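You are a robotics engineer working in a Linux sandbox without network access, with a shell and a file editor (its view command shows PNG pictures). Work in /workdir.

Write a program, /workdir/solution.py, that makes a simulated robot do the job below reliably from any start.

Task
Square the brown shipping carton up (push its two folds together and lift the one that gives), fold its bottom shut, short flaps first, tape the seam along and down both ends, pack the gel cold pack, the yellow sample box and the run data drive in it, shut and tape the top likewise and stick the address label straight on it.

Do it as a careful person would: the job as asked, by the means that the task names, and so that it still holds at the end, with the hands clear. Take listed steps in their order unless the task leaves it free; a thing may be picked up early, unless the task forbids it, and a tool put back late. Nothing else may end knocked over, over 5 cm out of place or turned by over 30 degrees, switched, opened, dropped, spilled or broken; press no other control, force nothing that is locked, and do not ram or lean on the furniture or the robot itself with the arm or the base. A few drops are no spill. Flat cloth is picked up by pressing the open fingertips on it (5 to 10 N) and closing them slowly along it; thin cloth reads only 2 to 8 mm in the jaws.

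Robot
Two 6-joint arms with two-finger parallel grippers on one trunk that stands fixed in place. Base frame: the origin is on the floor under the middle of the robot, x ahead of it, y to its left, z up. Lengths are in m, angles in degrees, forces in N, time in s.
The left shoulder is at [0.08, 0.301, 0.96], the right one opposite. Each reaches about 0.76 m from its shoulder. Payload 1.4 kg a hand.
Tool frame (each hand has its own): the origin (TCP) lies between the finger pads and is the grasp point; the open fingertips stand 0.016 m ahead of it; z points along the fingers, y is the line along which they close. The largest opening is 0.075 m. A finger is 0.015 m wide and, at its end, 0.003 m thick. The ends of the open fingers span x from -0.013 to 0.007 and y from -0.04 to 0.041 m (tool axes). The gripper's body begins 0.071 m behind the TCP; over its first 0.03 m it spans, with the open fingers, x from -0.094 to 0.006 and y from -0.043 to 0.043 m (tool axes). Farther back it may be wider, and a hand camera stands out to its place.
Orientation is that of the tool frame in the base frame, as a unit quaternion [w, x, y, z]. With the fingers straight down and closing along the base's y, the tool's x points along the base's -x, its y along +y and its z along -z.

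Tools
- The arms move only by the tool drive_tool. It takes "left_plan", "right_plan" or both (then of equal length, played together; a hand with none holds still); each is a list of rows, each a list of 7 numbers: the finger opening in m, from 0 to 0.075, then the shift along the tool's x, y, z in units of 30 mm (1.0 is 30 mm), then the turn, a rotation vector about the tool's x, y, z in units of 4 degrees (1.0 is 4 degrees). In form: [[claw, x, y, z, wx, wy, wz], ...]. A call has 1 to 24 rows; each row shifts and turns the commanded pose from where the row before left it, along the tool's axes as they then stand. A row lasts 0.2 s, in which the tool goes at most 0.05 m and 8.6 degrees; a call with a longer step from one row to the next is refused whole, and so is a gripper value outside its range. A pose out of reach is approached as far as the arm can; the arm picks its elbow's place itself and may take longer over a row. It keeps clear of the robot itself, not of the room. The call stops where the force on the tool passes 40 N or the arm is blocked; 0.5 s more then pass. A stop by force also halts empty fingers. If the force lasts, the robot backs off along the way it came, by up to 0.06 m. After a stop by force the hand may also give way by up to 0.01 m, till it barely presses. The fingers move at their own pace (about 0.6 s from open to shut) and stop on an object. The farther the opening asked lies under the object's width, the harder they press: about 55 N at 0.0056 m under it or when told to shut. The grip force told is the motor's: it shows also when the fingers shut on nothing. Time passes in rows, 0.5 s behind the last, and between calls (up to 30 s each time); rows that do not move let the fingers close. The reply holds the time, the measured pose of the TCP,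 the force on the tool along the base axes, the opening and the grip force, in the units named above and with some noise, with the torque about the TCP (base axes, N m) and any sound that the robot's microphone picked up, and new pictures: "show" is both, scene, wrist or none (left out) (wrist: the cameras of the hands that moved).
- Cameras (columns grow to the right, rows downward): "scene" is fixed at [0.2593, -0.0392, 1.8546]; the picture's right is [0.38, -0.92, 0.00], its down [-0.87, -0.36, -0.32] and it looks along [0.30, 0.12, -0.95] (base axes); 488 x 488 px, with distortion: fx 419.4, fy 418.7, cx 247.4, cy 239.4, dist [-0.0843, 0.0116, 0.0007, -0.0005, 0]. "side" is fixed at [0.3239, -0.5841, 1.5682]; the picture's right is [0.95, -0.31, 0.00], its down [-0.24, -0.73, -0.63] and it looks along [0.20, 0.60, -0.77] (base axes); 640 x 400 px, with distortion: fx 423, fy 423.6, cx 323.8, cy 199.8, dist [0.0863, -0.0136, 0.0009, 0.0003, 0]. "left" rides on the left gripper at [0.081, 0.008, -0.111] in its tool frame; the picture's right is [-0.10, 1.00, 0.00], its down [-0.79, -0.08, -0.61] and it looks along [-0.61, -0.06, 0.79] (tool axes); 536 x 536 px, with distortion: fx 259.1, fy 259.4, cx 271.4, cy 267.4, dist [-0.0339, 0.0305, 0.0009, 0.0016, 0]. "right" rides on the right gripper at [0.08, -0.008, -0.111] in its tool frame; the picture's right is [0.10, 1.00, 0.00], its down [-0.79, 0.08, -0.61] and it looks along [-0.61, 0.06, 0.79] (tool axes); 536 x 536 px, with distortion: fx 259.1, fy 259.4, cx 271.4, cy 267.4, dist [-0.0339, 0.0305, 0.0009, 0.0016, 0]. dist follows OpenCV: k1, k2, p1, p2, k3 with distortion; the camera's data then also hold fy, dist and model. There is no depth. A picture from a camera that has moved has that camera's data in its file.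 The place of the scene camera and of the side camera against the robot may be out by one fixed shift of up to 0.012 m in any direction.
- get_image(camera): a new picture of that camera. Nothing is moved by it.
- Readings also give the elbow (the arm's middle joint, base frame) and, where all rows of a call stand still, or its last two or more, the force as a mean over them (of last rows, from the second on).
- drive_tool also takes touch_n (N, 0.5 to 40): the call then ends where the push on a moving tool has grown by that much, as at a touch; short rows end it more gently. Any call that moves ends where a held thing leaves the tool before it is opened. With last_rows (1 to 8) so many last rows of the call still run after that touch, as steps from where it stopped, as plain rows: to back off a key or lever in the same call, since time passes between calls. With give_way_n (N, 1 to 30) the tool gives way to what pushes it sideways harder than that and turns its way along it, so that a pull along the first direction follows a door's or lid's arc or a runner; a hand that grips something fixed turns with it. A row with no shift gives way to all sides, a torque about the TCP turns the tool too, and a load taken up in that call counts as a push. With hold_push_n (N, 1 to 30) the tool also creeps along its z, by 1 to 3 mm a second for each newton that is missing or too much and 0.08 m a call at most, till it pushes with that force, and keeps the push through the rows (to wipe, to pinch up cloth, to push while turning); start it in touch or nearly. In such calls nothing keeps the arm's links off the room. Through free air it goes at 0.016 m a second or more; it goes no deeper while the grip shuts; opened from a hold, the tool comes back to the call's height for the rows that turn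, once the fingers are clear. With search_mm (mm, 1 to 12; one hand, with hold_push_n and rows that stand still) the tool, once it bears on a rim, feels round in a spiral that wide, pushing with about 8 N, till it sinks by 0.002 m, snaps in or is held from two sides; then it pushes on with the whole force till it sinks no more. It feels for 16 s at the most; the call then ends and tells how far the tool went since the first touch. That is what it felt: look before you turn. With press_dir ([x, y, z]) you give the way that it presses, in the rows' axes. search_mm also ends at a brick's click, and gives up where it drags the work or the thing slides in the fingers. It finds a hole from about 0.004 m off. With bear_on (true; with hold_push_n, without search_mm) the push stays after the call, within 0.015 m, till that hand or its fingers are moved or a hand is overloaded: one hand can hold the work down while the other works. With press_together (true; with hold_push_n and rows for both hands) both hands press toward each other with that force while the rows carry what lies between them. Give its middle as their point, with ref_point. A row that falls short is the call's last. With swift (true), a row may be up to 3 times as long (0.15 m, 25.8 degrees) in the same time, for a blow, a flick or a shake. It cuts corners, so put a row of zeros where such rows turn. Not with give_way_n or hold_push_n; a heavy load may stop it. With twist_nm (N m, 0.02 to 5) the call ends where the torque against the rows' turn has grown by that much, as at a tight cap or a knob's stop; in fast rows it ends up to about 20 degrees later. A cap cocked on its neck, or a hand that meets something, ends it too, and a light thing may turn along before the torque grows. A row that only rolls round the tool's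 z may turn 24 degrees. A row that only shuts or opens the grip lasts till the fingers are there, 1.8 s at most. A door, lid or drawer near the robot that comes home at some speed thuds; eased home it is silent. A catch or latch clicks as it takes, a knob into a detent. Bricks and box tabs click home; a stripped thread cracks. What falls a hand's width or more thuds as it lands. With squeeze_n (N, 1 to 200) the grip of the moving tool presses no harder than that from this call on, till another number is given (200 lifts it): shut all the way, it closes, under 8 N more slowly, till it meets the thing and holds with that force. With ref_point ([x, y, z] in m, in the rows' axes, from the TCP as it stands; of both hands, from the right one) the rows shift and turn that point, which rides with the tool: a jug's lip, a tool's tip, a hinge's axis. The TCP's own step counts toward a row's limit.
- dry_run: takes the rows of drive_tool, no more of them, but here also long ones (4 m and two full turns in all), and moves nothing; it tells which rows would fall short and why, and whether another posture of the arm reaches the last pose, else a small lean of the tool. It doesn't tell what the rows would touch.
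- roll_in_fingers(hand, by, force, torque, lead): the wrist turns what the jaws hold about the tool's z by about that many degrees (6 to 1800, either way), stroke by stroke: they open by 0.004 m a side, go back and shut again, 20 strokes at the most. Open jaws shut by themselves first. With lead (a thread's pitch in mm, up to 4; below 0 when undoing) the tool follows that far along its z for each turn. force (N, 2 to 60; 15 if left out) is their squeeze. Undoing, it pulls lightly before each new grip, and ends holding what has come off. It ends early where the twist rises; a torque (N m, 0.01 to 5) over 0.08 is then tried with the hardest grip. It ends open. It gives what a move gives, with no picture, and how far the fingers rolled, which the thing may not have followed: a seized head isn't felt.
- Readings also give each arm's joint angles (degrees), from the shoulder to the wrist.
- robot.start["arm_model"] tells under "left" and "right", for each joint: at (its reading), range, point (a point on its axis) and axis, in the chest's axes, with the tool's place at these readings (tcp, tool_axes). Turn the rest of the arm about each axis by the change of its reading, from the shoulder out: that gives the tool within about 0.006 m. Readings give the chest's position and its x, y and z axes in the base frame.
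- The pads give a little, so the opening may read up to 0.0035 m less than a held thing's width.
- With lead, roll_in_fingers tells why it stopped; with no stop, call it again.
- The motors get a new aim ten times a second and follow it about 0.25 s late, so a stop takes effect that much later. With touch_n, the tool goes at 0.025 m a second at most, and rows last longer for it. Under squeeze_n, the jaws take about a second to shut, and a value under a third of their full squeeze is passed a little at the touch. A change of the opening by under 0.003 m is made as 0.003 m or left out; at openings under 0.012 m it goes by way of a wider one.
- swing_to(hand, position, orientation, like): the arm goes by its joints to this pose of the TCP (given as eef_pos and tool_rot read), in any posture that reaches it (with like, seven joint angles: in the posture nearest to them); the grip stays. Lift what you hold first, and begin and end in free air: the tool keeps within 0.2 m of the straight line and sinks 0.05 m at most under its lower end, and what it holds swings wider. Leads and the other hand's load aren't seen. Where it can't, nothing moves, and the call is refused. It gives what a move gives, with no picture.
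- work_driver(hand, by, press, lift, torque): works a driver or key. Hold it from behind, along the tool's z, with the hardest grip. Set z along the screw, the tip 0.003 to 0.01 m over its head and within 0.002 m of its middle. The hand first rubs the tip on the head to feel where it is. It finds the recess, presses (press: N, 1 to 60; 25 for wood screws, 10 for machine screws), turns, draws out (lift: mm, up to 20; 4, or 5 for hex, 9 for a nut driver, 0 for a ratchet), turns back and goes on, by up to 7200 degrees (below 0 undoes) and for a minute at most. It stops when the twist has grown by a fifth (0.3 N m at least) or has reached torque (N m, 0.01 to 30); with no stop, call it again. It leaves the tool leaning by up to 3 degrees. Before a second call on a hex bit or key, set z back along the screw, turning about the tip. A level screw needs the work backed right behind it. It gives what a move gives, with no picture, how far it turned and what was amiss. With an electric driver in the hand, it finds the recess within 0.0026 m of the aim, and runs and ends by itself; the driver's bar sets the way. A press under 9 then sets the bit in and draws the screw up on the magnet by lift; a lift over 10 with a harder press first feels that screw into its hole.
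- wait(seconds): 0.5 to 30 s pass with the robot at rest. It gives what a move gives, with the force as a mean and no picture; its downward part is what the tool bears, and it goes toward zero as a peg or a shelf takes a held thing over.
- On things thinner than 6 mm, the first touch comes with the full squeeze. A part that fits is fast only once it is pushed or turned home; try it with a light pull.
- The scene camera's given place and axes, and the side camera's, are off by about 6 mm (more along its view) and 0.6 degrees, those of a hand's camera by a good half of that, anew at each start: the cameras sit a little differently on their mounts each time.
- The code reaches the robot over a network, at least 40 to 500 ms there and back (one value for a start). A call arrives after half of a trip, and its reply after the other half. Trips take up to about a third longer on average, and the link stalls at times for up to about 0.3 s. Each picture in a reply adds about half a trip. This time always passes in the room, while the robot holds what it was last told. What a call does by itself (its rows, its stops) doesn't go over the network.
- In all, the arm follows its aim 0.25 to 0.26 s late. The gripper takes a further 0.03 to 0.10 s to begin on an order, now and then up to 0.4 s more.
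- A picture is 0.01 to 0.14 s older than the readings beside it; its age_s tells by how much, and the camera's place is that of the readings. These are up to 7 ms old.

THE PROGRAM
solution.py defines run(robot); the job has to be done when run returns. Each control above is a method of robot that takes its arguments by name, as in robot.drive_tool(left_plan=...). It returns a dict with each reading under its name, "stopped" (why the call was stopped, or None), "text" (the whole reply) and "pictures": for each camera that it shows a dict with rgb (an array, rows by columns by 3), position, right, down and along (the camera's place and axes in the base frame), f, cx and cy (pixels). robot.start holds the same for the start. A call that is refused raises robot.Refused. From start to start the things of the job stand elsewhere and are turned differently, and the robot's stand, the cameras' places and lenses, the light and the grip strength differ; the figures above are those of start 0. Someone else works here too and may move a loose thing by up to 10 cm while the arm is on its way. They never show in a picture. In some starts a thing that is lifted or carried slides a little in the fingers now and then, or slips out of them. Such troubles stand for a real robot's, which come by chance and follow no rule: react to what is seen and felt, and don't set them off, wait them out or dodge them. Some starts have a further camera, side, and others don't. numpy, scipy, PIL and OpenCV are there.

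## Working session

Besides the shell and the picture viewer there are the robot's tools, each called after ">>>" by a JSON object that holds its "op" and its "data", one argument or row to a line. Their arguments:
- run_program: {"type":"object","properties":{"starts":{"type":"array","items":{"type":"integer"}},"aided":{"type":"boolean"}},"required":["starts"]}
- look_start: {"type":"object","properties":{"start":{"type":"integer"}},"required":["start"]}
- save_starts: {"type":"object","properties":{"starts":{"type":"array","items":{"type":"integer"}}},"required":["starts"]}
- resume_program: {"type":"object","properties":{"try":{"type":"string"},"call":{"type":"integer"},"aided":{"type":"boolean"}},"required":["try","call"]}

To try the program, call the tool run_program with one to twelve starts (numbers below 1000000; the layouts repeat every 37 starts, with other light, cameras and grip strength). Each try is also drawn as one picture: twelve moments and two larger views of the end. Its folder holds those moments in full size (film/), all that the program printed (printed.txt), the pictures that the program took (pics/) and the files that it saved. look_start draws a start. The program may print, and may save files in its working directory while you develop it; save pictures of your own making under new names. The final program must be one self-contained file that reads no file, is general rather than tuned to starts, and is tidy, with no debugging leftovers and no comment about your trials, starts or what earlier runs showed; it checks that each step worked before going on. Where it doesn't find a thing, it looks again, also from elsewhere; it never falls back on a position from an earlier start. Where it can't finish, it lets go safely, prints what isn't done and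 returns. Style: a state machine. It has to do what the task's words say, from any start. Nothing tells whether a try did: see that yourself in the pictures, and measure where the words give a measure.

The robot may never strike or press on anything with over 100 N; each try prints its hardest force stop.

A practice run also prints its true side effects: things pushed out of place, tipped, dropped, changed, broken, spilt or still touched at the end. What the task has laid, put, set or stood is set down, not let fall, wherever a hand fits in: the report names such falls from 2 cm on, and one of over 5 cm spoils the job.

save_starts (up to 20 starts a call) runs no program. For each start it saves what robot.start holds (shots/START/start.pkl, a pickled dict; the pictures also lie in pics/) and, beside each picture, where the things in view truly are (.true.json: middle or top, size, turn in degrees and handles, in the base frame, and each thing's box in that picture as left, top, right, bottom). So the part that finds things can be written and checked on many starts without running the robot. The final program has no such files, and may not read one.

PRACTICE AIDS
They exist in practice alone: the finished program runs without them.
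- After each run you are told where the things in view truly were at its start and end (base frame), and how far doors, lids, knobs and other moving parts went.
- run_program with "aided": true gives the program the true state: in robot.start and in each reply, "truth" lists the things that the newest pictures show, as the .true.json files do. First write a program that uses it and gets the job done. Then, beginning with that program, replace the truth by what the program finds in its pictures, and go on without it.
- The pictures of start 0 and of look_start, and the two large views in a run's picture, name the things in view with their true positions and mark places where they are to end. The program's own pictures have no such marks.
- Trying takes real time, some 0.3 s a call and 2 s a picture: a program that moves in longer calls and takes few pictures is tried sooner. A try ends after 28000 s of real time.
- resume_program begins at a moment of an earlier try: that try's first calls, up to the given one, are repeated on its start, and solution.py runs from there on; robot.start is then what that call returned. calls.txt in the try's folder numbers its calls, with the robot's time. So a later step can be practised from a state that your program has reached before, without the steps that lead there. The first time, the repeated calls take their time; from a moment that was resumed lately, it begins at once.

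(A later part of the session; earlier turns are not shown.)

```bash
cd /workdir && cat src/bench.py src/things.py src/taper.py
```

```text
class Bench:
    """The arms, the cameras and what is known of the things on the table."""

    def __init__(self, robot):
        FAULTS.update(both(lambda side: np.zeros(12)))
        self.room = Room()
        self.arms = Arms(robot, self.room)
        self.eyes = Eyes(self.arms)
        self.places, self.carton, self.brink, self.doubted = {}, None, None, False
        self.room.put("table", pose((0.7, 0, TABLE - 0.05)), (1.1, 2, 0.1))
        self.room.put("unseen low", pose((0.7, 0, TABLE)), (1, 2, 0.2))
        self.room.put("unseen far", pose((1.1, 0, TABLE)), (1, 2, 0.56))

    def note(self, name, F):
        self.places[name] = F
        self.room.swap(name, [(F @ pose(middle), size) for middle, size in BULK[name]])

    def note_carton(self, carton):
        self.carton = carton
        self.room.swap("carton", carton.blocks())

    def floor_room(self, spots, footprint, overhang, skip=()):
        """For each spot, how far the points of a footprint keep from other things and from hanging too far over."""
        points = footprint @ spins(2, spots[:, 2]).transpose(0, 2, 1) + frames(spots)[:, None, :3, 3]
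        inside = apply(inv(self.brink), points)[..., 0] + overhang
        return np.minimum(self.room.distance(points, ("table", "carton") + skip), inside).min(1)

    def stand_aside(self, *sides):
        self.arms.go({side: pose((0.2, 0.52 * SIGN[side], 1.02), aim(60 * SIGN[side], 10)) for side in sides})

    def look_at(self, point, sides, distance, swerve=0.0, dip=60.0):
        targets, balls = {}, both(self.arms.balls)
        for side in sides:
            other = balls[other_side(side)] if targets or len(sides) == 1 else None
            targets[side] = self.eyes.lookout(side, point, distance, -swerve * SIGN[side], dip, other)
            balls[side] = self.room.posed(side, targets[side], 0.075)
        self.arms.go(targets)
        return self.eyes.look(*sides)

    def calibrate(self):
        """Find the flat carton and measure the arms and cameras against it."""
        for swerve in (10, 30, -10):
            views = self.look_at(vec(0.45, 0.05, TABLE), SIDES, 0.45, swerve)
            self.stand_aside(*SIDES)
            before = self.eyes.overview()
            sightings = (find(some, THINGS["flat carton"], vec(0.45, 0.1, 0), vec(0.25, 0.3, 70))
                         for some in (before, views[:1], views[1:]))
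            carton = next((F for F in sightings if F is not None), None)
            if carton is None:
                continue
            for side in SIDES:
                views += self.eyes.tour(side, apply(carton, (0, -0.085, 0.01)), 6)
                self.stand_aside(side)
            after = self.eyes.overview()
            again = find(after, THINGS["flat carton"], spot(carton), vec(0.12, 0.12, 30))
            log('carton', spot(carton), again is not None and spot(again)) #D
            if (again is None or np.abs(again - carton)[:2, 3].max() < 0.006) and self.eyes.calibrate(views + after, carton):
                self.note_carton(find_carton(views + after, Tube(spot(carton), (2,)))[0])
                return views + after
        raise GiveUp("the flat carton wasn't seen well enough")

    def survey(self):
        views = self.calibrate()
        self.brink, fixed = find_brink(views), views[-len(self.eyes.fixed):]
        log('brink', spot(self.brink), *find_brink.last) #D
        areas = [(["leaflet"], SIDES, vec(0.7, 0.1, 0), vec(0.2, 0.3, 35)),
                 (list(SIZES), ["left"], vec(0.45, 0.5, 0), vec(0.3, 0.3, 90)),
                 (["tape gun", "address label"], ["right"], vec(0.42, -0.36, 0), vec(0.27, 0.3, 50))]
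        for names, sides, centre, span in areas:
            for swerve, dip in ((10, 70), (35, 60), (-25, 60)):
                near = self.look_at(vec(*centre[:2], TABLE), sides, 0.48, swerve, dip)
                for name in names:
                    F = find(fixed + near, THINGS[name], centre, span)
                    self.told(name, F) #D
                    if F is not None:
                        self.note(name, F)
                names = [name for name in names if name not in self.places]
                if not names:
                    break
            else:
                raise GiveUp("the %s wasn't found" % names[0])
        self.note("tool board", self.places["address label"])
        self.note("goods board", self.places["yellow sample box"])
        self.room.drop("unseen")

    def sight(self, name, side):
        """Look at a thing from near by, with the hand that is to take it; farther round if it isn't there."""
        centre = spot(self.places[name])
        for swerve, dip, distance, span in ((0, 75, 0.3, (0.02, 0.02, 15)), (0, 75, 0.45, (0.13, 0.13, 180)),
                                            (35, 60, 0.48, (0.2, 0.2, 180)), (-35, 60, 0.48, (0.2, 0.2, 180))):
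            views = self.look_at(self.places[name][:3, 3], [side], distance, swerve, dip) + self.eyes.overview()
            for some in (views, views[:1]):
                F = find(some, THINGS[name], centre, vec(*span))
                self.told(name, F) #D
                if F is not None:
                    self.note(name, F)
                    return F
        raise GiveUp("the %s wasn't found again" % name)

    def see_carton(self, *guesses):
        """Look at the carton with all cameras and note which of the guesses it is, and where."""
        guesses, views = guesses or [self.carton], []
        for swerve, dip in ((25, 45), (0, 60), (45, 35)):
            free = [side for side in SIDES if not len(self.room.load[side])]
            views += self.look_at(guesses[0].polygons().mean((0, 1)), free, 0.47, swerve, dip) + self.eyes.overview()
            for span in (None, vec(0.13, 0.13, 50)):
                carton, share = max((find_carton(views, guess, span) for guess in guesses), key=lambda found: found[1])
                carton, share = find_carton(views, carton)
                self.told_carton(carton, share) #D
                if share > (0.65 if span is None else 0.5):
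                    self.note_carton(carton)
                    return carton
        raise GiveUp("the carton wasn't recognised")

    def approach(self, targets, name="carton"):
        """Go to poses close to a thing, and make sure that it is still there. A doubt is raised only once in a row."""
        self.arms.go(targets)
        marks, F = (card_marks(self.carton), on_table(self.carton.spot)) if name == "carton" else (THINGS[name].marks, self.places[name])
        views = self.eyes.overview(*targets)
        here, best = (search(views, marks, spot(F), span, (0.02, 15))[1] for span in (np.zeros(3), vec(0.11, 0.11, 30)))
        log('glance', name, 'p%d' % DEV['pic'], here, best) #D
        self.doubted = best > 1.1 * here and not self.doubted
        if self.doubted:
            raise Again("the %s has been moved" % name)


# What a thing looks like in its frame on the table: points with their colours, polygons whose silhouette is the
# border of a colour, how finely (m, degrees) it has to be searched for, and the least score that counts as found.
Thing = namedtuple("Thing", "marks parts grain least")


def rectangle(x0, x1, y0, y1, z):
    return np.array([[(x0, y0, z), (x1, y0, z), (x1, y1, z), (x0, y1, z)]])


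def plate(length, width, z):
    return rectangle(-length / 2, length / 2, -width / 2, width / 2, z)


def disc(x, y, z, radius):
    return np.array([[(x + radius * cos(a), y + radius * sin(a), z) for a in range(0, 360, 18)]])


def prism(top, foot):
    """The upright faces under a polygon."""
    a, b = top[0], np.roll(top[0], -1, 0)
    return np.stack([a, b, b * (1, 1, 0) + foot * UP, a * (1, 1, 0) + foot * UP], 1)


def solid(top, foot):
    return np.concatenate([top, prism(top, foot)])


def around(polygons, count=4):
    return outline(polygons, count)[:, 0]


def flat_carton():
    """The frame is that of the front wall, which lies underneath; the left wall and the back wall lie on top."""
    panels = np.concatenate([rectangle(-0.051, 0.051, -0.291, -0.05, 0), rectangle(-0.051, 0.051, -0.05, 0.121, 0),
                             rectangle(-0.1372, 0.1372, -0.2876, -0.0527, 0), rectangle(-0.1335, 0.1335, -0.0472, 0.1173, 0)])
    panels[..., 2] = 0.0137 - 0.035 * np.maximum(panels[..., 1] + 0.05, 0)
    marks = [("lit card", around(rectangle(-0.12, 0.12, -0.275, 0.105, 0.012), 8)),
             ("lit card", around(rectangle(-0.06, 0.06, -0.2, 0.03, 0.012))),
             ("plain", around(rectangle(-0.16, 0.16, -0.31, 0.14, 0.005), 8))]
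    return Thing(marks, [("lit card", panels)], (0.03, 12), 0.6)


def labelled_block(colour, length, width, height):
    top = BOARD + height
    marks = [(colour, around(plate(length - 0.014, width - 0.01, top))), ("white", around(plate(0.62 * length, 0.028, top), 3)),
             ("grey", around(plate(length + 0.04, width + 0.025, BOARD), 3))]
    parts = [("white", plate(0.71 * length, 0.0375, top + 0.001)), (colour, solid(plate(length - 0.004, width - 0.002, top), BOARD))]
    return Thing(marks, parts, (0.012, 20), 0.5)


def tape_gun():
    """The frame lies under the middle of the handle, with x toward the nose."""
    hub, handle = disc(0.13, 0.027, 0.0595, 0.0375), rectangle(-0.059, 0.069, -0.01, 0.01, 0.0505)
    marks = [("blue", around(disc(0.13, 0.027, 0.059, 0.027))), ("orange", around(disc(0.13, 0.027, 0.058, 0.046))),
             ("blue", around(rectangle(-0.05, 0.06, -0.004, 0.004, 0.05)))]
    return Thing(marks, [("blue", hub), ("blue", solid(handle, 0.019))], (0.015, 12), 0.42)


def label_on_feeder():
    marks = [("white", around(rectangle(0.012, 0.05, -0.032, 0.032, LABEL_HEIGHT))),
             ("white", around(plate(0.107, 0.069, LABEL_HEIGHT))),
             ("blue", around(rectangle(-0.009, 0.001, -0.028, 0.028, LABEL_HEIGHT))),
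             ("dark", around(rectangle(-0.015, 0.07, -0.048, 0.048, LABEL_HEIGHT))[:12])]
    return Thing(marks, [("white", plate(0.114, 0.076, LABEL_HEIGHT))], (0.01, 15), 0.45)


def leaflet():
    """The frame lies at the middle of the foot of the printed face, which leans back along x."""
    def face(inset):
        height = np.array([inset, 0.265 - inset, 0.265 - inset, inset])
        return np.column_stack([height * LEAN, vec(-1, -1, 1, 1) * (0.21 - inset), height])[None]

    marks = [("paper", around(face(0.008), 6)), ("dark", around(rectangle(-0.02, -0.008, -0.23, 0.23, 0), 6))]
    return Thing(marks, [("paper", face(0))], (0.015, 6), 0.5)


BOARD, LABEL_HEIGHT, LEAN = 0.005, 0.081, 0.54
SIZES = {"gel cold pack": vec(0.115, 0.056, 0.024), "yellow sample box": vec(0.085, 0.056, 0.04),
         "run data drive": vec(0.11, 0.054, 0.018)}
THINGS = {name: labelled_block(colour, *SIZES[name]) for name, colour in zip(SIZES, ("blue", "yellow", "dark"))}
THINGS.update({"flat carton": flat_carton(), "tape gun": tape_gun(), "address label": label_on_feeder(), "leaflet": leaflet()})

# Blocks (middle, size) that fill each thing, in its frame.
BULK = {name: [((0, 0, BOARD + size[2] / 2), size)] for name, size in SIZES.items()}
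BULK["tool board"] = [((0.055, 0.075, 0), (0.34, 0.29, 2 * BOARD))]
BULK["goods board"] = [((0, 0, 0), (0.18, 0.28, 2 * BOARD))]
BULK["tape gun"] = [((0.005, 0, 0.034), (0.13, 0.024, 0.035)), ((0.13, 0.027, 0.034), (0.1, 0.1, 0.058)),
                    ((0.21, -0.02, 0.034), (0.08, 0.05, 0.058))]
BULK["address label"] = [((0.026, 0, 0.042), (0.12, 0.12, 0.078)), ((0, 0, LABEL_HEIGHT), (0.114, 0.076, 0.002))]
BULK["leaflet"] = [((0.1 + 0.012 * i, 0, 0.022 + 0.044 * i), (0.19 - 0.024 * i, 0.42, 0.044)) for i in range(6)]


# In the frame of the gun's handle: balls that fill the gun, its roller, and two ways to hold it. The hand reaches
# the gun where it lies only the natural way, and can point it down only when holding it the other way round.
GUN_BALLS = np.array([(-0.045, 0, 0, 0.022), (0, 0, 0, 0.02), (0.05, 0, 0, 0.025), (0.19, -0.008, 0, 0.032),
                      (0.228, -0.028, 0.011, 0.019), (0.228, -0.028, -0.011, 0.019)]
                     + [(0.13 + 0.025 * cos(a), 0.027 + 0.025 * sin(a), 0, 0.033) for a in range(0, 360, 72)])
ROLLER, ROLLER_RADIUS = vec(0.236, -0.033, 0), 0.012
NATURAL = pose((0.012, 0, -0.008), axes((0, 0, -1), (-1, 0, 0)))
REVERSED = pose((0.03, 0, -0.008), axes((0, 0, -1), (1, 0, 0)))


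class Gun:
    """Takes the tape gun up and lays it down with the right hand."""

    LEANS = (0, 7, -7, 14, -14, 20, -20)

    def __init__(self, bench):
        self.bench, self.arms, self.room = bench, bench.arms, bench.room
        self.home = self.park = self.grasp = None

    @staticmethod
    def hold(F, grasp, lean):
        return F @ pose((0, 0, 0.034 + abs(sin(lean)) * (0.08 if lean < 0 else 0.03)), rx(lean)) @ grasp

    def ratings(self, F, grasp):
        """For each lean of the hand, how well it gets at the gun in each of these frames."""
        stacks = [[pose(z * UP) @ self.hold(F, grasp, lean) for z in (0, 0.07)] for lean in self.LEANS]
        return np.array([rate(self.room, "right", stack, 0.05, touch=(), skip=("table", "tape gun", "tool board")) - abs(lean) / 60
                         for stack, lean in zip(stacks, self.LEANS)])

    def find_park(self):
        """A place on the tool board, far from the work, where the gun can be held both ways."""
        board = self.bench.places["tool board"]
        spots = grid(np.arange(0, 0.21, 0.012), np.arange(-0.07, 0.22, 0.012), np.r_[-110:-35:6, 50:125:6])
        shape = np.array([(x + r * cos(a), y + r * sin(a), 0) for x, y, _, r in GUN_BALLS for a in range(0, 360, 60)])
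        left = (shape @ spins(2, spots[:, 2]).transpose(0, 2, 1))[..., 1].max(1) + spots[:, 1]
        spots = np.array([spot(board @ F) for F in frames(spots)])
        value = np.min([self.ratings(frames(spots), grasp).max(0) for grasp in (NATURAL, REVERSED)], 0)
        value = np.minimum(value, self.bench.floor_room(spots, shape, 0, ("tape gun", "tool board")) / 0.015)
        best = np.argmax(value - 4 * np.maximum(left - 0.2, 0))
        log('park', spots[best], value[best], left[best]) #D
        self.home, self.park = self.bench.places["tape gun"], on_table(spots[best])

    def take(self, grasp):
        arms, F = self.arms, self.bench.sight("tape gun", "right")
        ratings = self.ratings(F[None], grasp)
        needs(ratings.max(), "take the tape gun")
        T = F @ pose((0, 0, 0.034), rx(self.LEANS[ratings.argmax()])) @ grasp
        arms.claw["right"] = 0.05
        self.bench.approach({"right": moved(T, 0.07 * UP)}, "tape gun")
        arms.settle({"right": moved(T, 0.045 * UP)})
        arms.settle({"right": T})
        arms.grip("right", 0.0, squeeze_n=200)
        log('gun width', arms.width('right')) #D
        if not self.in_hand():
            arms.grip("right", 0.05)
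            arms.move({"right": moved(T, 0.07 * UP)})
            raise Again("the tape gun wasn't gripped")
        back, self.grasp = inv(grasp), grasp
        self.room.drop("tape gun")
        arms.carry("right", np.column_stack([apply(back, GUN_BALLS[:, :3]), GUN_BALLS[:, 3]]), 4.3,
                   apply(back, (0.11, 0.005, 0)), apply(back, ROLLER))
        arms.move({"right": moved(T, 0.08 * UP)}, 0.012)

    def in_hand(self):
        return 0.016 < self.arms.width("right") < 0.03

    def lay(self, F):
        arms = self.arms
        T = self.hold(F, self.grasp, self.LEANS[self.ratings(F[None], self.grasp).argmax()])
        arms.go({"right": moved(T, 0.08 * UP)}, 0.7)
        arms.settle({"right": moved(T, 0.025 * UP)}, 0.005)
        arms.move({"right": moved(T, -0.004 * UP)}, 0.006)
        self.let_go()
        self.bench.note("tape gun", F)

    def let_go(self):
        arms, self.grasp = self.arms, None
        arms.carry("right")
        arms.trim["right"] = np.zeros(6)
        arms.relax("right")
        arms.grip("right", 0.05)
        arms.move({"right": moved(arms.at("right"), 0.07 * UP)})


class Taper:
    """Lays one strip from the right end wall over the seam and down the left one, the left hand holding the carton."""

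    WALL, DOWN, PRESS = END + ROLLER_RADIUS, -0.058, 5.0
    FIRST = [(tilt, 0) for tilt in (-30, -18, -7)]
    LAST = [(60, 0), (54, 0), (54, 6), (54, 12)]
    RISE = [(-WALL - 0.015, DOWN), (-WALL, 0.014), (-0.05, 0.012)]
    FALL = [(0.12, 0.012), (WALL + 0.005, 0.014), (WALL, DOWN)]

    def __init__(self, bench, gun):
        self.bench, self.arms, self.room, self.gun = bench, bench.arms, bench.room, gun

    @staticmethod
    def gun_at(B, y, z, tilt, skew):
        """The tool pose that has the roller so far along the seam and so high over the top."""
        return B @ pose((0, y, TOP + z), ry(skew) @ rx(-tilt) @ axes((-1, 0, 0), (0, 0, -1))) @ pose(-ROLLER) @ REVERSED

    def armed(self):
        """The room as it is with the gun in the hand."""
        room = Room()
        room.blocks = self.room.blocks
        room.drop("tape gun", "carton")
        room.load["right"] = np.column_stack([apply(inv(REVERSED), GUN_BALLS[:, :3]), GUN_BALLS[:, 3]])
        return room

    def reach(self, B, path, leans):
        """For each way to lean the gun, how well it follows a path in each of these frames of the carton."""
        return np.array([rate(self.armed(), "right", [self.gun_at(B, *point, *lean) for point in path], 0.022, skip=("table",)) - 0.05 * i
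                         for i, lean in enumerate(leans)])

    def limits(self, spots):
        B = frames(spots) @ pose(self.bench.carton.HEIGHT * UP)
        return np.minimum(self.reach(B, self.RISE, self.FIRST).max(0), self.reach(B, self.FALL, self.LAST).max(0))

    def plan(self, box):
        """Rating, the gun's leans at both ends, the left hand's pose on both flaps, and its touch beside the seam."""
        room, B, box = self.armed(), box.frame, box._replace(angles=(90,) * 4)
        values, leans, guns = [], [], []
        for path, options in ((self.RISE, self.FIRST), (self.FALL, self.LAST)):
            ratings = self.reach(B[None], path, options)
            values.append(ratings.max())
            leans.append(np.array(options[ratings.argmax()], float))
            guns.append([room.posed("right", self.gun_at(B, *point, *leans[-1]), 0.022) for point in path])
        options = grid((0.08, 0.05, 0.02), range(-15, 61, 15), (-20, 0, 20), (0, 180))
        clamps = np.array([B @ tip_at((0, y, TOP + 0.003), aim(yaw - 90, pitch, roll)) for y, pitch, yaw, roll in options])
        ratings = rate(room, "left", [pose(0.09 * UP) @ clamps, clamps, clamps], 0.07, [box.blocks()] * 3, guns[0])
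        clamp = np.argmax(ratings + options[:, 0] - np.abs(options[:, 1] - 15) / 400 - np.abs(options[:, 2]) / 200)
        touches = [box.touch(vec(0.066, y, TOP), UP) for y in (-0.02, -0.08)]
        stays = [(*candidates(room, "left", [touch] * 3, clamps[clamp][:3, :3], cornered, guns[1]), touch) for touch in touches]
        R, value, _, touch = max(stays, key=lambda stay: stay[1][0])
        return min(*values, ratings[clamp], value[0]), leans, clamps[clamp], (touch, R[0])

    def tape(self):
        """Gives on which of the three faces the tape was heard to run."""
        arms, box, B = self.arms, self.bench.carton, self.bench.carton.frame
        value, (first, last), clamp, (stay, R) = self.plan(box)
        needs(value, "tape the carton")
        along = B[:3, 1]
        arms.claw["left"] = 0.07
        self.bench.approach({"left": moved(clamp, 0.09 * UP), "right": self.gun_at(B, -self.WALL - 0.025, self.DOWN, *first)})
        self.shut(clamp)
        self.bench.note_carton(box._replace(angles=(90,) * 4))
        ran = [self.roll([(-self.WALL, z, *first) for z in (self.DOWN, -0.035, -0.012)], along)]
        self.skip([(-self.WALL - 0.004, 0.0, *first), (-self.WALL - 0.002, 0.017, *first), (-0.118, 0.017, *first)])
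        ran.append(self.roll([(y, 0.012, *first) for y in (-0.118, -0.09, -0.06)], -UP))
        arms.move({"left": [clamp, moved(clamp, 0.04 * UP)]})
        arms.claw["left"] = 0.0
        arms.go({"left": stay.off(0.025).pose(R)}, 0.7)
        arms.move({"left": [stay.pose(R), stay.pressed(R, 10)]}, 0.01)
        ran[-1] &= self.roll([(-0.06 + 0.178 * t, 0.012, *(first + (last * (1, 0.5) - first) * t)) for t in np.linspace(0, 1, 7)], -UP)
        self.skip([(0.125, 0.017, *last), (self.WALL + 0.005, 0.012, *last), (self.WALL + 0.005, -0.012, *last)])
        ran.append(self.roll([(self.WALL, z, *last) for z in (-0.012, -0.035, self.DOWN)], -along))
        self.skip([(self.WALL + 0.02, -0.04, *last), (self.WALL + 0.025, 0.06, *last)])
        arms.move({"left": [stay.pose(R), stay.off(0.04).pose(R)]}, 0.012)
        log('ran', ran) #D
        return ran

    def shut(self, clamp):
        """Press both long flaps down with the open fingers of the left hand."""
        for height in (0.07, 0.05, 0.035, 0.02, 0.005, -0.006, -0.006, -0.006):
            self.arms.follow({"left": moved(clamp, height * UP)}, 22)
            self.bench.peek(height, height < 0) #D
        if self.arms.left_over({"left": clamp})["left"][2] < -0.015:
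            self.arms.move({"left": moved(clamp, 0.09 * UP)})
            raise Again("the long flaps wouldn't shut")

    def roll(self, path, way):
        """Press the roller on a face and run it along a path."""
        arms, B = self.arms, self.bench.carton.frame
        arms.heard.clear()
        for point in [path[0], *path, path[-1]]:
            if abs(arms.push({"right": self.gun_at(B, *point)}, {"right": way}, self.PRESS, self.PRESS)["right"]) > 0.025:
                arms.move({"right": moved(self.gun_at(B, *point), -0.03 * way), "left": moved(arms.at("left"), 0.07 * UP)})
                raise Again("the tape gun missed the carton")
            self.bench.peek('roll %.3f %.3f %d: %d' % (*point[:3], len(arms.heard))) #D
        arms.push({"right": self.gun_at(B, *path[-1])}, {"right": way}, 0, 0)
        return any("rip" in sound for sound in arms.heard)

    def skip(self, path):
        """Take the roller along a path without pressing."""
        stages = [self.gun_at(self.bench.carton.frame, *point) for point in path]
        self.arms.move({"right": stages}, 0.01)
        self.arms.settle({"right": stages[-1]}, 0.004, 1)
        self.bench.peek('skip %.3f %.3f' % path[-1][:2]) #D
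```

```bash
cd /workdir && cat src/room.py src/eyes.py src/dev.py /tmp/t1.py; cat b.sh l.sh m.sh; cat lib.py
```

```text
def hand_balls(opening):
    """Balls (x, y, z, radius in the tool frame) that fill the gripper; the first four are the fingers' ends."""
    y = opening / 2
    pairs = [(-0.003, y + 0.002, 0.008, 0.008), (-0.010, y + 0.002, -0.015, 0.014), (-0.008, y, -0.048, 0.016),
             (-0.05, y, -0.054, 0.021), (-0.018, 0.019, -0.090, 0.027), (-0.070, 0.019, -0.090, 0.027)]
    balls = [(x, s * side, z, r) for x, side, z, r in pairs for s in (1, -1)]
    return np.array(balls + [(-0.044, 0, -0.125, 0.036), (0.081, 0, -0.111, 0.022), (0.03, 0, -0.122, 0.014)])


def apart(some, others):
    """Least gap between two sets of balls, for each row of their centres."""
    a, a_radii, b, b_radii = map(np.float32, (*some, *others))
    squares = (a * a).sum(2)[:, :, None] + (b * b).sum(2)[:, None] - 2 * a @ b.transpose(0, 2, 1)
    return (np.sqrt(np.abs(squares)) - (a_radii[:, None] + b_radii)).min((1, 2))


def shy(balls):
    """The robot keeps its arms some way from each other, but for the fingers' ends."""
    centres, radii = balls
    return centres, radii + np.r_[[0] * 4, [0.009] * 11, [0] * (len(radii) - 25), [0.015] * 10]


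class Room:
    """What stands around the arms, as named blocks, and how far the arms keep from it."""

    def __init__(self):
        self.blocks = {}
        self.put("stand", pose((0.03, 0, 0.82)), (0.28, 0.88, 0.085))
        self.put("pole", pose((-0.07, 0, 1.4)), (0.07, 0.07, 1.0))
        self.load = {side: np.zeros((0, 4)) for side in SIDES}

    def put(self, name, T, size):
        self.blocks[name] = (np.float32(inv(T)[:3]), np.float32(size)[:, None] / 2)

    def drop(self, *prefixes):
        self.blocks = {name: b for name, b in self.blocks.items() if not name.startswith(prefixes)}

    def swap(self, prefix, blocks):
        self.drop(prefix)
        for i, (T, size) in enumerate(blocks):
            self.put("%s %d" % (prefix, i), T, size)

    def balls(self, side, Q, opening):
        shoulder, elbow, pitch, wrist, T = arm_points(side, Q)
        hand = np.vstack([hand_balls(opening), self.load[side]])
        links = [wrist, pitch] + [elbow + (pitch - elbow) * t for t in (0, 0.25, 0.5, 0.75)]
        links += [shoulder + (elbow - shoulder) * t for t in (0.72, 0.48, 0.24, 0)]
        centres = hand[:, :3] @ T[:, :3, :3].transpose(0, 2, 1) + T[:, None, :3, 3]
        radii = np.r_[hand[:, 3], 0.043, 0.043, 0.05, 0.042, 0.036, 0.036, 0.04, 0.04, 0.04, 0.052]
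        return np.concatenate([centres, np.stack(links, 1)], 1), radii

    def posed(self, side, T, opening=0.0):
        return self.balls(side, ik(side, T)[0], opening)

    def distance(self, points, skip=()):
        """Signed distance of points from the nearest block."""
        columns = np.ascontiguousarray(points.reshape(-1, 3).T, np.float32)
        least = np.ones(columns.shape[1], np.float32)
        for name, (back, half) in self.blocks.items():
            if not name.startswith(skip):
                d = np.abs(back[:, :3] @ columns + back[:, 3:]) - half
                least = np.minimum(least, np.sqrt((np.maximum(d, 0) ** 2).sum(0)) + np.minimum(d.max(0), 0))
        return least.reshape(points.shape[:-1])

    def clearance(self, side, Q, opening, other=None, skip=(), touch=()):
        """Least gap for each row of joint angles; only the fingers' ends may meet the blocks in touch."""
        centres, radii = self.balls(side, Q, opening)
        gap = self.distance(centres, skip) - radii
        if touch:
            gap[:, :4] = self.distance(centres[:, :4], skip + touch) - radii[:4]
        gap = np.minimum(gap[:, :-1].min(1), apart((centres[:, :-10], radii[:-10]), (centres[:, -3:], radii[-3:] + 0.02)))
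        return gap if other is None else np.minimum(gap, apart(shy((centres, radii)), shy(other)))

    def route(self, side, start, goal, opening, other):
        """Joint angles to pass through from start to goal, clear of the room and of the other arm."""
        ends = np.maximum(self.clearance(side, np.array([start, goal]), opening, other), -0.02) - 0.004

        def cost(nodes):
            Q = np.vstack([np.linspace(a, b, int(np.abs(b - a).max() / 2.5) + 2) for a, b in zip(nodes, nodes[1:])])
            gone = np.r_[0, np.cumsum(np.linalg.norm(np.diff(arm_points(side, Q)[4][:, :3, 3], axis=0), axis=1))]
            outreach = arm_points(side, Q * vec(0, 1, 1, 1, 1, 1), AS_READ)[3][:, 0] - 0.06
            wanted = np.minimum(0.035, np.minimum(ends[0] + 0.2 * gone, ends[1] + 0.2 * (gone[-1] - gone)))
            short = max(0.0, (wanted - self.clearance(side, Q, opening, other)).max(),
                        min(0.06, outreach[0]) - outreach.min() - 0.005)
            turn = sum(np.abs(b - a).max() for a, b in zip(nodes, nodes[1:]))
            return gone[-1] + turn / 300 + (1 + 100 * short if short else 0), short

        def raised(q, by):
            return np.clip(q - by * vec(0, 1, 0.35, -0.6, 0, 0), Q_LOW + 3, Q_HIGH - 3)

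        best = [start, goal]
        least, short = cost(best)
        if not short:
            return best
        random = np.random.default_rng(0)
        for n in range(260):
            if n < 16:
                middle = [raised(start, (0, 12, 25, 45)[n % 4]), raised(goal, (0, 12, 25, 45)[n // 4])]
            else:
                around = best[1:-1] if n % 2 and len(best) > 2 else [raised(start, 25), raised(goal, 25)]
                spread = random.choice([6, 15, 30])
                middle = [np.clip(q + random.normal(0, spread, 6), Q_LOW + 3, Q_HIGH - 3) for q in around]
            value, lack = cost([start, *middle, goal])
            if value < least:
                best, least, short = [start, *middle, goal], value, lack
            if not short and n >= 15:
                break
        return best if short < 0.015 else None


def base_per_zero(side):
    """The arms read true with their fingers straight down, so errors of the joints' zeros come with one of the base."""
    places = [(vec(0.06, 0.3 * SIGN[side], z) + rz(a) @ vec(r, 0, 0), aim(a, 0))
              for a in (-40, 0, 40) for r in (0.25, 0.35, 0.45) for z in (0.78, 0.92)]
    Q = ik_rows(side, np.array([pose(p, R) for p, R in places]), AS_READ)[0]
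    tips = np.array([arm_points(side, Q, 1e-4 * row)[4][:, :3, 3].ravel() for row in np.eye(13, 12)])
    J = (tips[:12] - tips[12]).T
    return -np.linalg.lstsq(J[:, :6], J[:, 6:], rcond=None)[0]


class Eyes:
    """Takes pictures, each with the true place of its camera and with the arms masked out."""

    def __init__(self, arms):
        self.arms, start = arms, arms.robot.start
        self.fixed = [name for name in start["pictures"] if name not in SIDES]
        self.mount = {name: np.zeros(6) for name in [*self.fixed, *SIDES]}

    def look(self, *names):
        arms, views = self.arms, []
        for name in names:
            joints = arms.joints(name) if name in SIDES else None
            view = Camera(arms.call("get_image", camera=name)["pictures"][name], name, joints)
            view.T = view.place(self.mount[name])
            for side in SIDES:
                centres, radii = arms.balls(side)
                view.hide(centres[0], radii + (0.001 if side == name else 0.006))
            views.append(view)
        return views

    def overview(self, *hands):
        return self.look(*self.fixed, *hands)

    def viewpoints(self, side, point, distances, other):
        """Tool poses from which a hand's camera looks down on a point, and the ways in which it looks."""
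        ways = ATTITUDES @ vec(-sin(19), 0, cos(19))
        R, ways = ATTITUDES[ways[:, 2] < -0.3], ways[ways[:, 2] < -0.3]
        T = poses(point - ways * np.resize(distances, len(R))[:, None] - R @ hand_balls(0)[-2, :3], R)
        good = rate(self.arms.room, side, [T], 0.075, others=[other], touch=()) > 0.95
        return T[good], ways[good]

    def lookout(self, side, point, distance, swerve, dip, other):
        """A tool pose that shows a point from the arm's own side, or from so many degrees round it."""
        wanted = rz(heading(point - vec(0.06, 0.3 * SIGN[side], 0)) + swerve) @ vec(cos(dip), 0, -sin(dip))
        T, ways = self.viewpoints(side, point, distance, other)
        if not len(T):
            return self.arms.at(side)
        return T[np.argmax(ways @ wanted - np.abs(ik_rows(side, T)[0][:, 5]) / 600)]

    def tour(self, side, point, count):
        """Pictures of a point from postures that differ as much as may be."""
        T, ways = self.viewpoints(side, point, np.linspace(0.32, 0.42, 7), self.arms.balls(other_side(side)))
        T = T[ways[:, 2] < -0.6]
        Q = ik_rows(side, np.concatenate([self.arms.at(side)[None], T]))[0] * vec(1.5, 1.5, 1, 1, 1, 0.6)
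        chosen, views, last = [0], [], 0
        for _ in range(count):
            chosen.append(np.linalg.norm(Q[:, None] - Q[chosen], axis=2).min(1).argmax())
        for _ in range(count):
            chosen.remove(last)
            last = min(chosen, key=lambda i: np.abs(Q[i] - Q[last]).max())
            self.arms.go({side: T[last - 1]})
            views += self.look(side)
        return views

    def calibrate(self, views, carton):
        """Learn the faults of the arms and the seats of all cameras from pictures of the flat carton."""
        names, (colour, panels), coupling = list(self.mount), THINGS["flat carton"].parts[0], both(base_per_zero)
        spread = [0.015, 0.015, 1.5] + [0.002, 0.002, 0.002, 0.3, 0.3, 0.2, 0.5, 0.8, 0.6, 2.5, 1.5, 1.5] * 2
        for name in names:
            spread += [0.003, 0.003, 0.006, 0.35, 0.35, 0.35] if name in SIDES else [0.008, 0.008, 0.012, 0.5, 0.5, 0.5]

        def unpack(x):
            faults = {side: v + np.r_[coupling[side] @ v[6:], np.zeros(6)] for side, v in zip(SIDES, x[3:27].reshape(2, 12))}
            return faults, dict(zip(names, x[27:].reshape(-1, 6)))

        def scene(x):
            (faults, mount), polygons = unpack(x), apply(on_table(x), panels)
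            return [(view, view.place(mount[view.name], faults.get(view.name)), colour, polygons) for view in views]

        x, _, share = fit_edges(scene, np.r_[spot(carton), np.zeros(len(spread) - 3)], spread, (45, 30, 16, 8, 4, 4))
        if share > 0.78:
            faults, self.mount = unpack(x)
            FAULTS.update(faults)
            for view in views:
                view.T = view.place(self.mount[view.name])
        self.last = x, share; log('calibration', share, x[:3], *FAULTS.values()) #D
        return share > 0.78


import pickle, time, base64, zlib, traceback
from PIL import Image
LOG = open('log.txt', 'w'); DEV = dict(n=0, pic=0, T={}, fresh={})
def log(*a):
    print(*[np.round(x, 3).tolist() if isinstance(x, np.ndarray) else (round(float(x), 3) if isinstance(x, (float, np.floating)) else x) for x in a], file=LOG, flush=True)
_call = Arms.call
def call(s, name, **a):
    try: r = _call(s, name, **a)
    except s.robot.Refused as e: log('  >>refused', name, str(e)[:150]); raise
    DEV['n'] += 1
    for t in r.get('truth', []): k = t['name'].replace('brown shipping carton ', ''); DEV['T'][k] = t; DEV['fresh'][k] = DEV['n']
    extra = [l for l in r['text'].split('\n') if not l.startswith(('time', 'left_', 'right_', 'chest', 'stops so')) and 'allow a turn' not in l and l != 'heard: rip']
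    if extra and name != 'get_image': log('  >>#%d' % DEV['n'], [e[:200] for e in extra])
    for c, p in (r.get('pictures') or {}).items():
        DEV['pic'] += 1; f = 'p%03d_%s' % (DEV['pic'], c); Image.fromarray(p['rgb']).save(f + '.png', compress_level=1)
        pickle.dump(dict({k: v for k, v in p.items() if k != 'rgb'}, r={k: v for k, v in s.reply.items() if k not in ('pictures', 'arm_model')}, T=DEV['T'], fresh=DEV['fresh'], n=DEV['n'], state=DEV.get('state'), faults=FAULTS, mount=DEV['job'].bench.eyes.mount, load=s.room.load), open(f + '.pkl', 'wb'))
    return r
Arms.call = call
def true_spot(n):
    T = DEV['T']; k = {'flat carton': 'brown shipping carton', 'tape gun': 'blue tape gun', 'leaflet': 'carton leaflet'}.get(n, n)
    if k not in T or DEV['fresh'][k] < DEV['n'] - 4: return None
    t = T[k]
    if n == 'tape gun': return vec(*t['handles'][0][:2], heading(np.array(t['centre']) - t['handles'][0]) - 10.5)
    x = vec(*t['centre'][:2], t['yaw'] + (0 if n in SIZES else 90))
    return spot(on_table(x) @ pose((-0.091, 0, 0))) if n == 'leaflet' else x
def told(s, n, F):
    x, score, doubt, share = find.last; t = true_spot(n); e = None if t is None else vec(*(x - t)[:2] * 1000, wrap(x[2] - t[2], 180)).round()
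    log('!! find' if F is None or (e is not None and np.abs(e).max() > 7) else 'find', n, 'p%d' % DEV['pic'], x, 'err', e, round(float(score), 2), round(float(share), 2), F is not None)
Bench.told = told

def true_carton():
    """(description, frame of the wall centre with x toward the top flaps)"""
    T = DEV['T']; f = lambda n: round(T[n]['now']) if n in T and DEV['fresh'][n] > DEV['n'] - 5 else None
    if 'back wall' not in T: return []
    c = T['brown shipping carton']; i = T.get('inside'); o = ['wall', f('back wall') and 180 - f('back wall')]
    if c['centre'][2] < 0.76: o = ['front', vec(*c['centre'][:2], wrap(c['yaw'] + 90, 180))] + o
    elif i: o = ['in', vec(*i['top'], wrap(i['yaw'] + 90 - 30, 180) + 30), 'tilt', c.get('tilt')] + o
    for e in ('bottom', 'top'):
        a = [f('%s %s flap' % (n, e)) for n in ('left', 'right', 'front', 'back')]
        if any(a): o += [e[0], a]
    return o
def told_carton(s, c, share): log('SEE', 'p%d' % DEV['pic'], type(c).__name__, c.spot, np.round(c.angles), round(float(share), 2), '|', *true_carton())
def peek(s, tag, picture=True):
    a, B = s.arms, s.carton.frame
    if not DEV.get('peek') or DEV['state'] not in DEV['peek']: return
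    if picture: a.call('get_image', camera=s.eyes.fixed[-1])
    log('  ', tag, *[x for k in SIDES for x in (k[0], (apply(inv(B), a.point(k)) * 1000).round(), (B[:3, :3].T @ a.spring(k)).round())], *(['p%d' % DEV['pic']] + true_carton() if picture else []))
Bench.told_carton, Bench.peek = told_carton, peek
def parts(job): return dict(job=job, bench=job.bench, arms=job.arms, room=job.bench.room, eyes=job.bench.eyes, **{k: v for k, v in vars(job).items() if k in ('gun', 'packer', 'labeller', 'taper')})
def plain(v): return not (hasattr(v, '__dict__') and not isinstance(v, (dict, tuple)))
def snapshot(job):
    d = {n: {k: (('@', type(v).__name__, tuple(v)) if isinstance(v, Carton) else v) for k, v in vars(o).items() if plain(v) and k not in ('reply', 'robot')} for n, o in parts(job).items()}
    return pickle.dumps((d, FAULTS, {k: v for k, v in DEV.items() if k in ('n', 'pic', 'T', 'fresh', 'state')}))
def restore(job, data):
    d, faults, dev = pickle.loads(data); FAULTS.update(faults); DEV.update(dev)
    for n, o in parts(job).items():
        for k, v in d.get(n, {}).items(): setattr(o, k, globals()[v[1]](*v[2]) if isinstance(v, tuple) and len(v) == 3 and isinstance(v[0], str) else v)
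    return dev['state']
def dev_run(robot, saved=None, stop=(), peek=(), first=None):
    DEV['job'] = job = Job(robot); state = 'survey'; t0 = time.time()
    if saved: state = restore(job, zlib.decompress(base64.b64decode(saved)))
    state = first or state; DEV['peek'] = peek
    try:
        while state != 'done':
            DEV['state'] = state; open('s%04d_%s.pk' % (DEV['n'], state), 'wb').write(snapshot(job))
            log('STATE', state, '#%d' % DEV['n'], 'sim', round(job.arms.reply['time']), 'real', round(time.time() - t0), 'cpu', round(time.process_time()))
            if state in stop: break
            state = job.step(state)
    except Exception: log('!! END', traceback.format_exc()[-500:])
    log('END', state, '#%d' % DEV['n'], 'real', round(time.time() - t0))
def convey(self, grips, goal, push, lift=0.0, land=0.0):
    arms, (value, hand) = self.arms, self.plan(grips, goal, lift, land); pk = self.bench.peek
    arms.claw = both(lambda side: 0.0)
    self.bench.approach(both(lambda side: hand(side, 0, 0, gap=0.03)[0]))
    arms.settle(both(lambda side: hand(side, 0, 0, gap=0.014)[0])); pk('gap', False)
    arms.move(both(lambda side: [hand(side, 0, 0), hand(side, 0, 0, push)]), 0.008); pk('press', False)
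    arms.move(both(lambda side: [hand(side, share, lift, push) for share in np.linspace(0, 1, 6)]), 0.009, 3); pk('up')
    for i in range(3): arms.hold(0.5); pk('hold')
    for h in (0.1, 0.09, 0.08, land - 0.004): arms.move(both(lambda side: hand(side, 1, h, push)), 0.008); pk('down')
    arms.move(both(lambda side: hand(side, 1, land)), 0.008); pk('slack')
    arms.move(both(lambda side: hand(side, 1, land, gap=0.03)), 0.008); pk('off')
    raise GiveUp('x')
Mover.convey = convey
#!/bin/sh
# b.sh [extra files]: dev build with logging
cd /workdir/src; cat $(cat order) dev.py > ../solution.py; cd ..; [ $# -gt 0 ] && cat "$@" >> solution.py; python3 -m py_compile solution.py
#!/bin/bash
# l.sh RUN [grep pattern]
cd /workdir; for d in runs/${1}*; do echo "== $d"; grep -E "${2:-.}" $d/log.txt | sed 's/\.0,/,/g; s/\.0\]/]/g; s/, / /g; s/-0 /0 /g; s/None/-/g; s/\([ [-]\)0\./\1./g' | cut -c1-${W:-200}; done
#!/bin/bash
# m.sh run cols scale ids...   (ids: numbers of my own pictures, or a camera name for all of it)
cd /workdir; d=$(ls -d runs/$1*); c=$2; s=$3; shift 3; f=""
for i in "$@"; do if [[ $i =~ ^[0-9]+$ ]]; then f="$f $(ls $d/p$(printf %03d $i)_*.png)"; else f="$f $(ls $d/p[0-9]*_$i.png)"; fi; done
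python3 mont.py v/a.png $c $s $f
import os
def log(*a): pass
for f in open('/workdir/src/order').read().split(): exec(compile(open('/workdir/src/'+f).read(),f,'exec'))
import pickle,glob,json
np.set_printoptions(precision=3,suppress=True,linewidth=200)
def pk(run,i): return pickle.load(open(glob.glob(f'/workdir/runs/{run}*/p{int(i):03d}_*.pkl')[0],'rb'))
from tab import truth
def start(s): return pickle.load(open(f'/workdir/shots/{s}/start.pkl','rb'))
def grid_img(ims,cols,name='a'):
    h=max(i.shape[0] for i in ims); w=max(i.shape[1] for i in ims)
    ims=[cv2.copyMakeBorder(np.ascontiguousarray(i),0,h-i.shape[0]+1,0,w-i.shape[1]+1,0) for i in ims]
    while len(ims)%cols: ims.append(ims[0]*0)
    cv2.imwrite(f'/workdir/v/{name}.png',np.vstack([np.hstack(ims[i:i+cols]) for i in range(0,len(ims),cols)])[...,::-1])
def tag(im,t): im=np.ascontiguousarray(im); cv2.putText(im,str(t),(3,14),0,.5,(255,255,0),1); return im
def cam(run,i):
    d=pk(run,i); f=glob.glob(f'/workdir/runs/{run}*/p{int(i):03d}_*.png')[0]; d['rgb']=cv2.imread(f)[...,::-1].copy(); return Camera(d),d
def cuboid(T,size):
    P=apply(T,np.array([(x,y,z) for x in(-.5,.5) for y in(-.5,.5) for z in(-.5,.5)])*size)
    return [(P[i],P[j]) for i in range(8) for j in range(i) if bin(i^j).count('1')==1]
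def draw(im,c,segs,col=(255,0,0),k=1,T=None):
    for a,b in segs:
        uv,ok=c.project(np.linspace(a,b,8),T)
        for i in range(7):
            if ok[i] and ok[i+1]: cv2.line(im,tuple((((uv[i]+.5)*k-.5)*16).astype(int)),tuple((((uv[i+1]+.5)*k-.5)*16).astype(int)),col,1,cv2.LINE_AA,4)
    return im
def flat_frame(T):
    g=lambda n:T.get('brown shipping carton '+n,T.get(n))
    c=np.array(T['brown shipping carton']['centre']); w=g('back wall')
    yaw=heading(c-w['pivot'])-90 if w else T['brown shipping carton']['yaw']+90
    return pose(vec(*c[:2],0.74),rz(yaw))
def gun_frame(T):
    t=T['blue tape gun']; return pose(t['handles'][0], rz(heading(np.array(t['centre']) - t['handles'][0]) - 10.5))
def sample(c,P,image=None):
    uv,seen=c.project(P); uv=uv.astype(np.float32); return cv2.remap(c.rgb if image is None else image,uv[...,0],uv[...,1],cv2.INTER_LINEAR),seen
def start_views(s,names=('scene','side'),room=Room()):
    st=start(s); V=[]
    for n in names:
        c=Camera(st['pictures'][n],n)
        for k in SIDES:
            b=room.balls(k,ik(k,read_pose(st,k),AS_READ)[0],.075); c.hide(b[0][0],b[1]+.004)
        V.append(c)
    return V
def polys(im,c,P,col=(255,0,0),k=1,T=None): return draw(im,c,[(p[i-1],p[i]) for p in P for i in range(len(p))],col,k,T)
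def true_spot(T,n):
    if n=='flat carton': return spot(flat_frame(T)) if 'brown shipping carton' in T else None
    if n=='tape gun': return spot(gun_frame(T)) if 'blue tape gun' in T else None
    if n in T: return vec(*T[n]['centre'][:2],T[n]['yaw']+90*(n=='address label'))
def run_views(run,ids=None,room=Room()):
    V=[]
    for f in sorted(glob.glob(f'/workdir/runs/{run}/p[0-9]*.pkl') or glob.glob(f'/workdir/runs/{run}_*/p[0-9]*.pkl')):
        i=int(f.split('/')[-1][1:4]); n=f.split('_')[-1][:-4]
        if ids is not None and i not in ids: continue
        d=pickle.load(open(f,'rb')); d['rgb']=cv2.imread(f[:-3]+'png')[...,::-1].copy(); q=both(lambda k:ik(k,read_pose(d['r'],k),AS_READ)[0])
        c=Camera(d,n,q.get(n)); c.i=i; c.d=d
        if 'faults' in d: FAULTS.update(d['faults']); c.T=c.place(d['mount'][n]); room.load=d['load']
        for k in SIDES: b=room.balls(k,q[k],d['r'][k+'_grip_width']); c.hide(b[0][0],b[1]+(.001 if k==n else .006))
        V.append(c)
    return V
def bare_eyes(names=('scene','side')):
    e=Eyes.__new__(Eyes); e.fixed=list(names); e.mount={n:np.zeros(6) for n in (*names,*SIDES)}; FAULTS.update(both(lambda k:np.zeros(12))); return e
def tri(V,px):
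    A=np.zeros((3,3)); b=np.zeros(3)
    for v,p in zip(V,px): d=v.rays(vec(*p)); M=np.eye(3)-np.outer(d,d); A+=M; b+=M@v.T[:3,3]
    return np.linalg.solve(A,b)
def why(room,side,T,op=0,other=None,skip=(),touch=('carton','table')):
    q,m=ik(side,T); c,r=room.balls(side,q,op); N=['tip']*2+['fin']*2+['fb']*4+['body']*4+['motor','cam','brk']+['load']*len(room.load[side])+['wrist','pitch','elbow','fore','fore','fore','up','up','up','sh']; o=[]
    for n in room.blocks:
        if n.startswith(skip): continue
        R=Room(); R.blocks={n:room.blocks[n]}; g=(R.distance(c[0])-r)[:-1]
        if n.startswith(touch): g[:4]=1
        o.append((round(float(g.min()),3),n,N[g.argmin()]))
    o.append((round(float(apart((c[:,:-10],r[:-10]),(c[:,-3:],r[-3:]+.02))[0]),3),'own'))
    if other is not None: o.append((round(float(apart(shy((c,r)),shy(other))[0]),3),'other'))
    return q.round(),round(m),sorted(o)[:2]
def job_at(run,n,pic=None):
    """Job restored from a snapshot, readings of a picture (else the told joints)"""
    class R: start=start(0)
    job=Job(R); d,f,_=pickle.load(open(sorted(glob.glob(f'/workdir/runs/{run}*/s{n:04d}_*.pk'),key=os.path.getmtime)[-1],'rb')); FAULTS.update(f)
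    P=dict(job=job,bench=job.bench,arms=job.arms,room=job.bench.room,eyes=job.bench.eyes,**{k:v for k,v in vars(job).items() if k in('gun','packer','labeller','taper')})
    for m,o in P.items():
        for k,v in d.get(m,{}).items(): setattr(o,k,globals()[v[1]](*v[2]) if isinstance(v,tuple) and len(v)==3 and isinstance(v[0],str) else v)
    a=job.arms; a.reply=pk(run,pic)['r'] if pic else {**a.reply,**{k+'_joint angles':np.insert(a.told[k],2,0) for k in SIDES},**{k+'_grip_width':a.claw[k] for k in SIDES}}
    return job
import re
def sees(run):
    """(last picture id, carton, share, truth text) of the last fit for each look"""
    o={}
    for l in open(glob.glob(f'/workdir/runs/{run}*/log.txt')[0]):
        m=re.match(r'SEE p(\d+) (\w+) (\[.*?\]) (\[.*?\]) ([\d.]+) \|(.*)',l)
        if m: o[int(m[1])]=(int(m[1]),globals()[m[2]](np.array(eval(m[3])),eval(m[4])),float(m[5]),m[6])
    return list(o.values())
```

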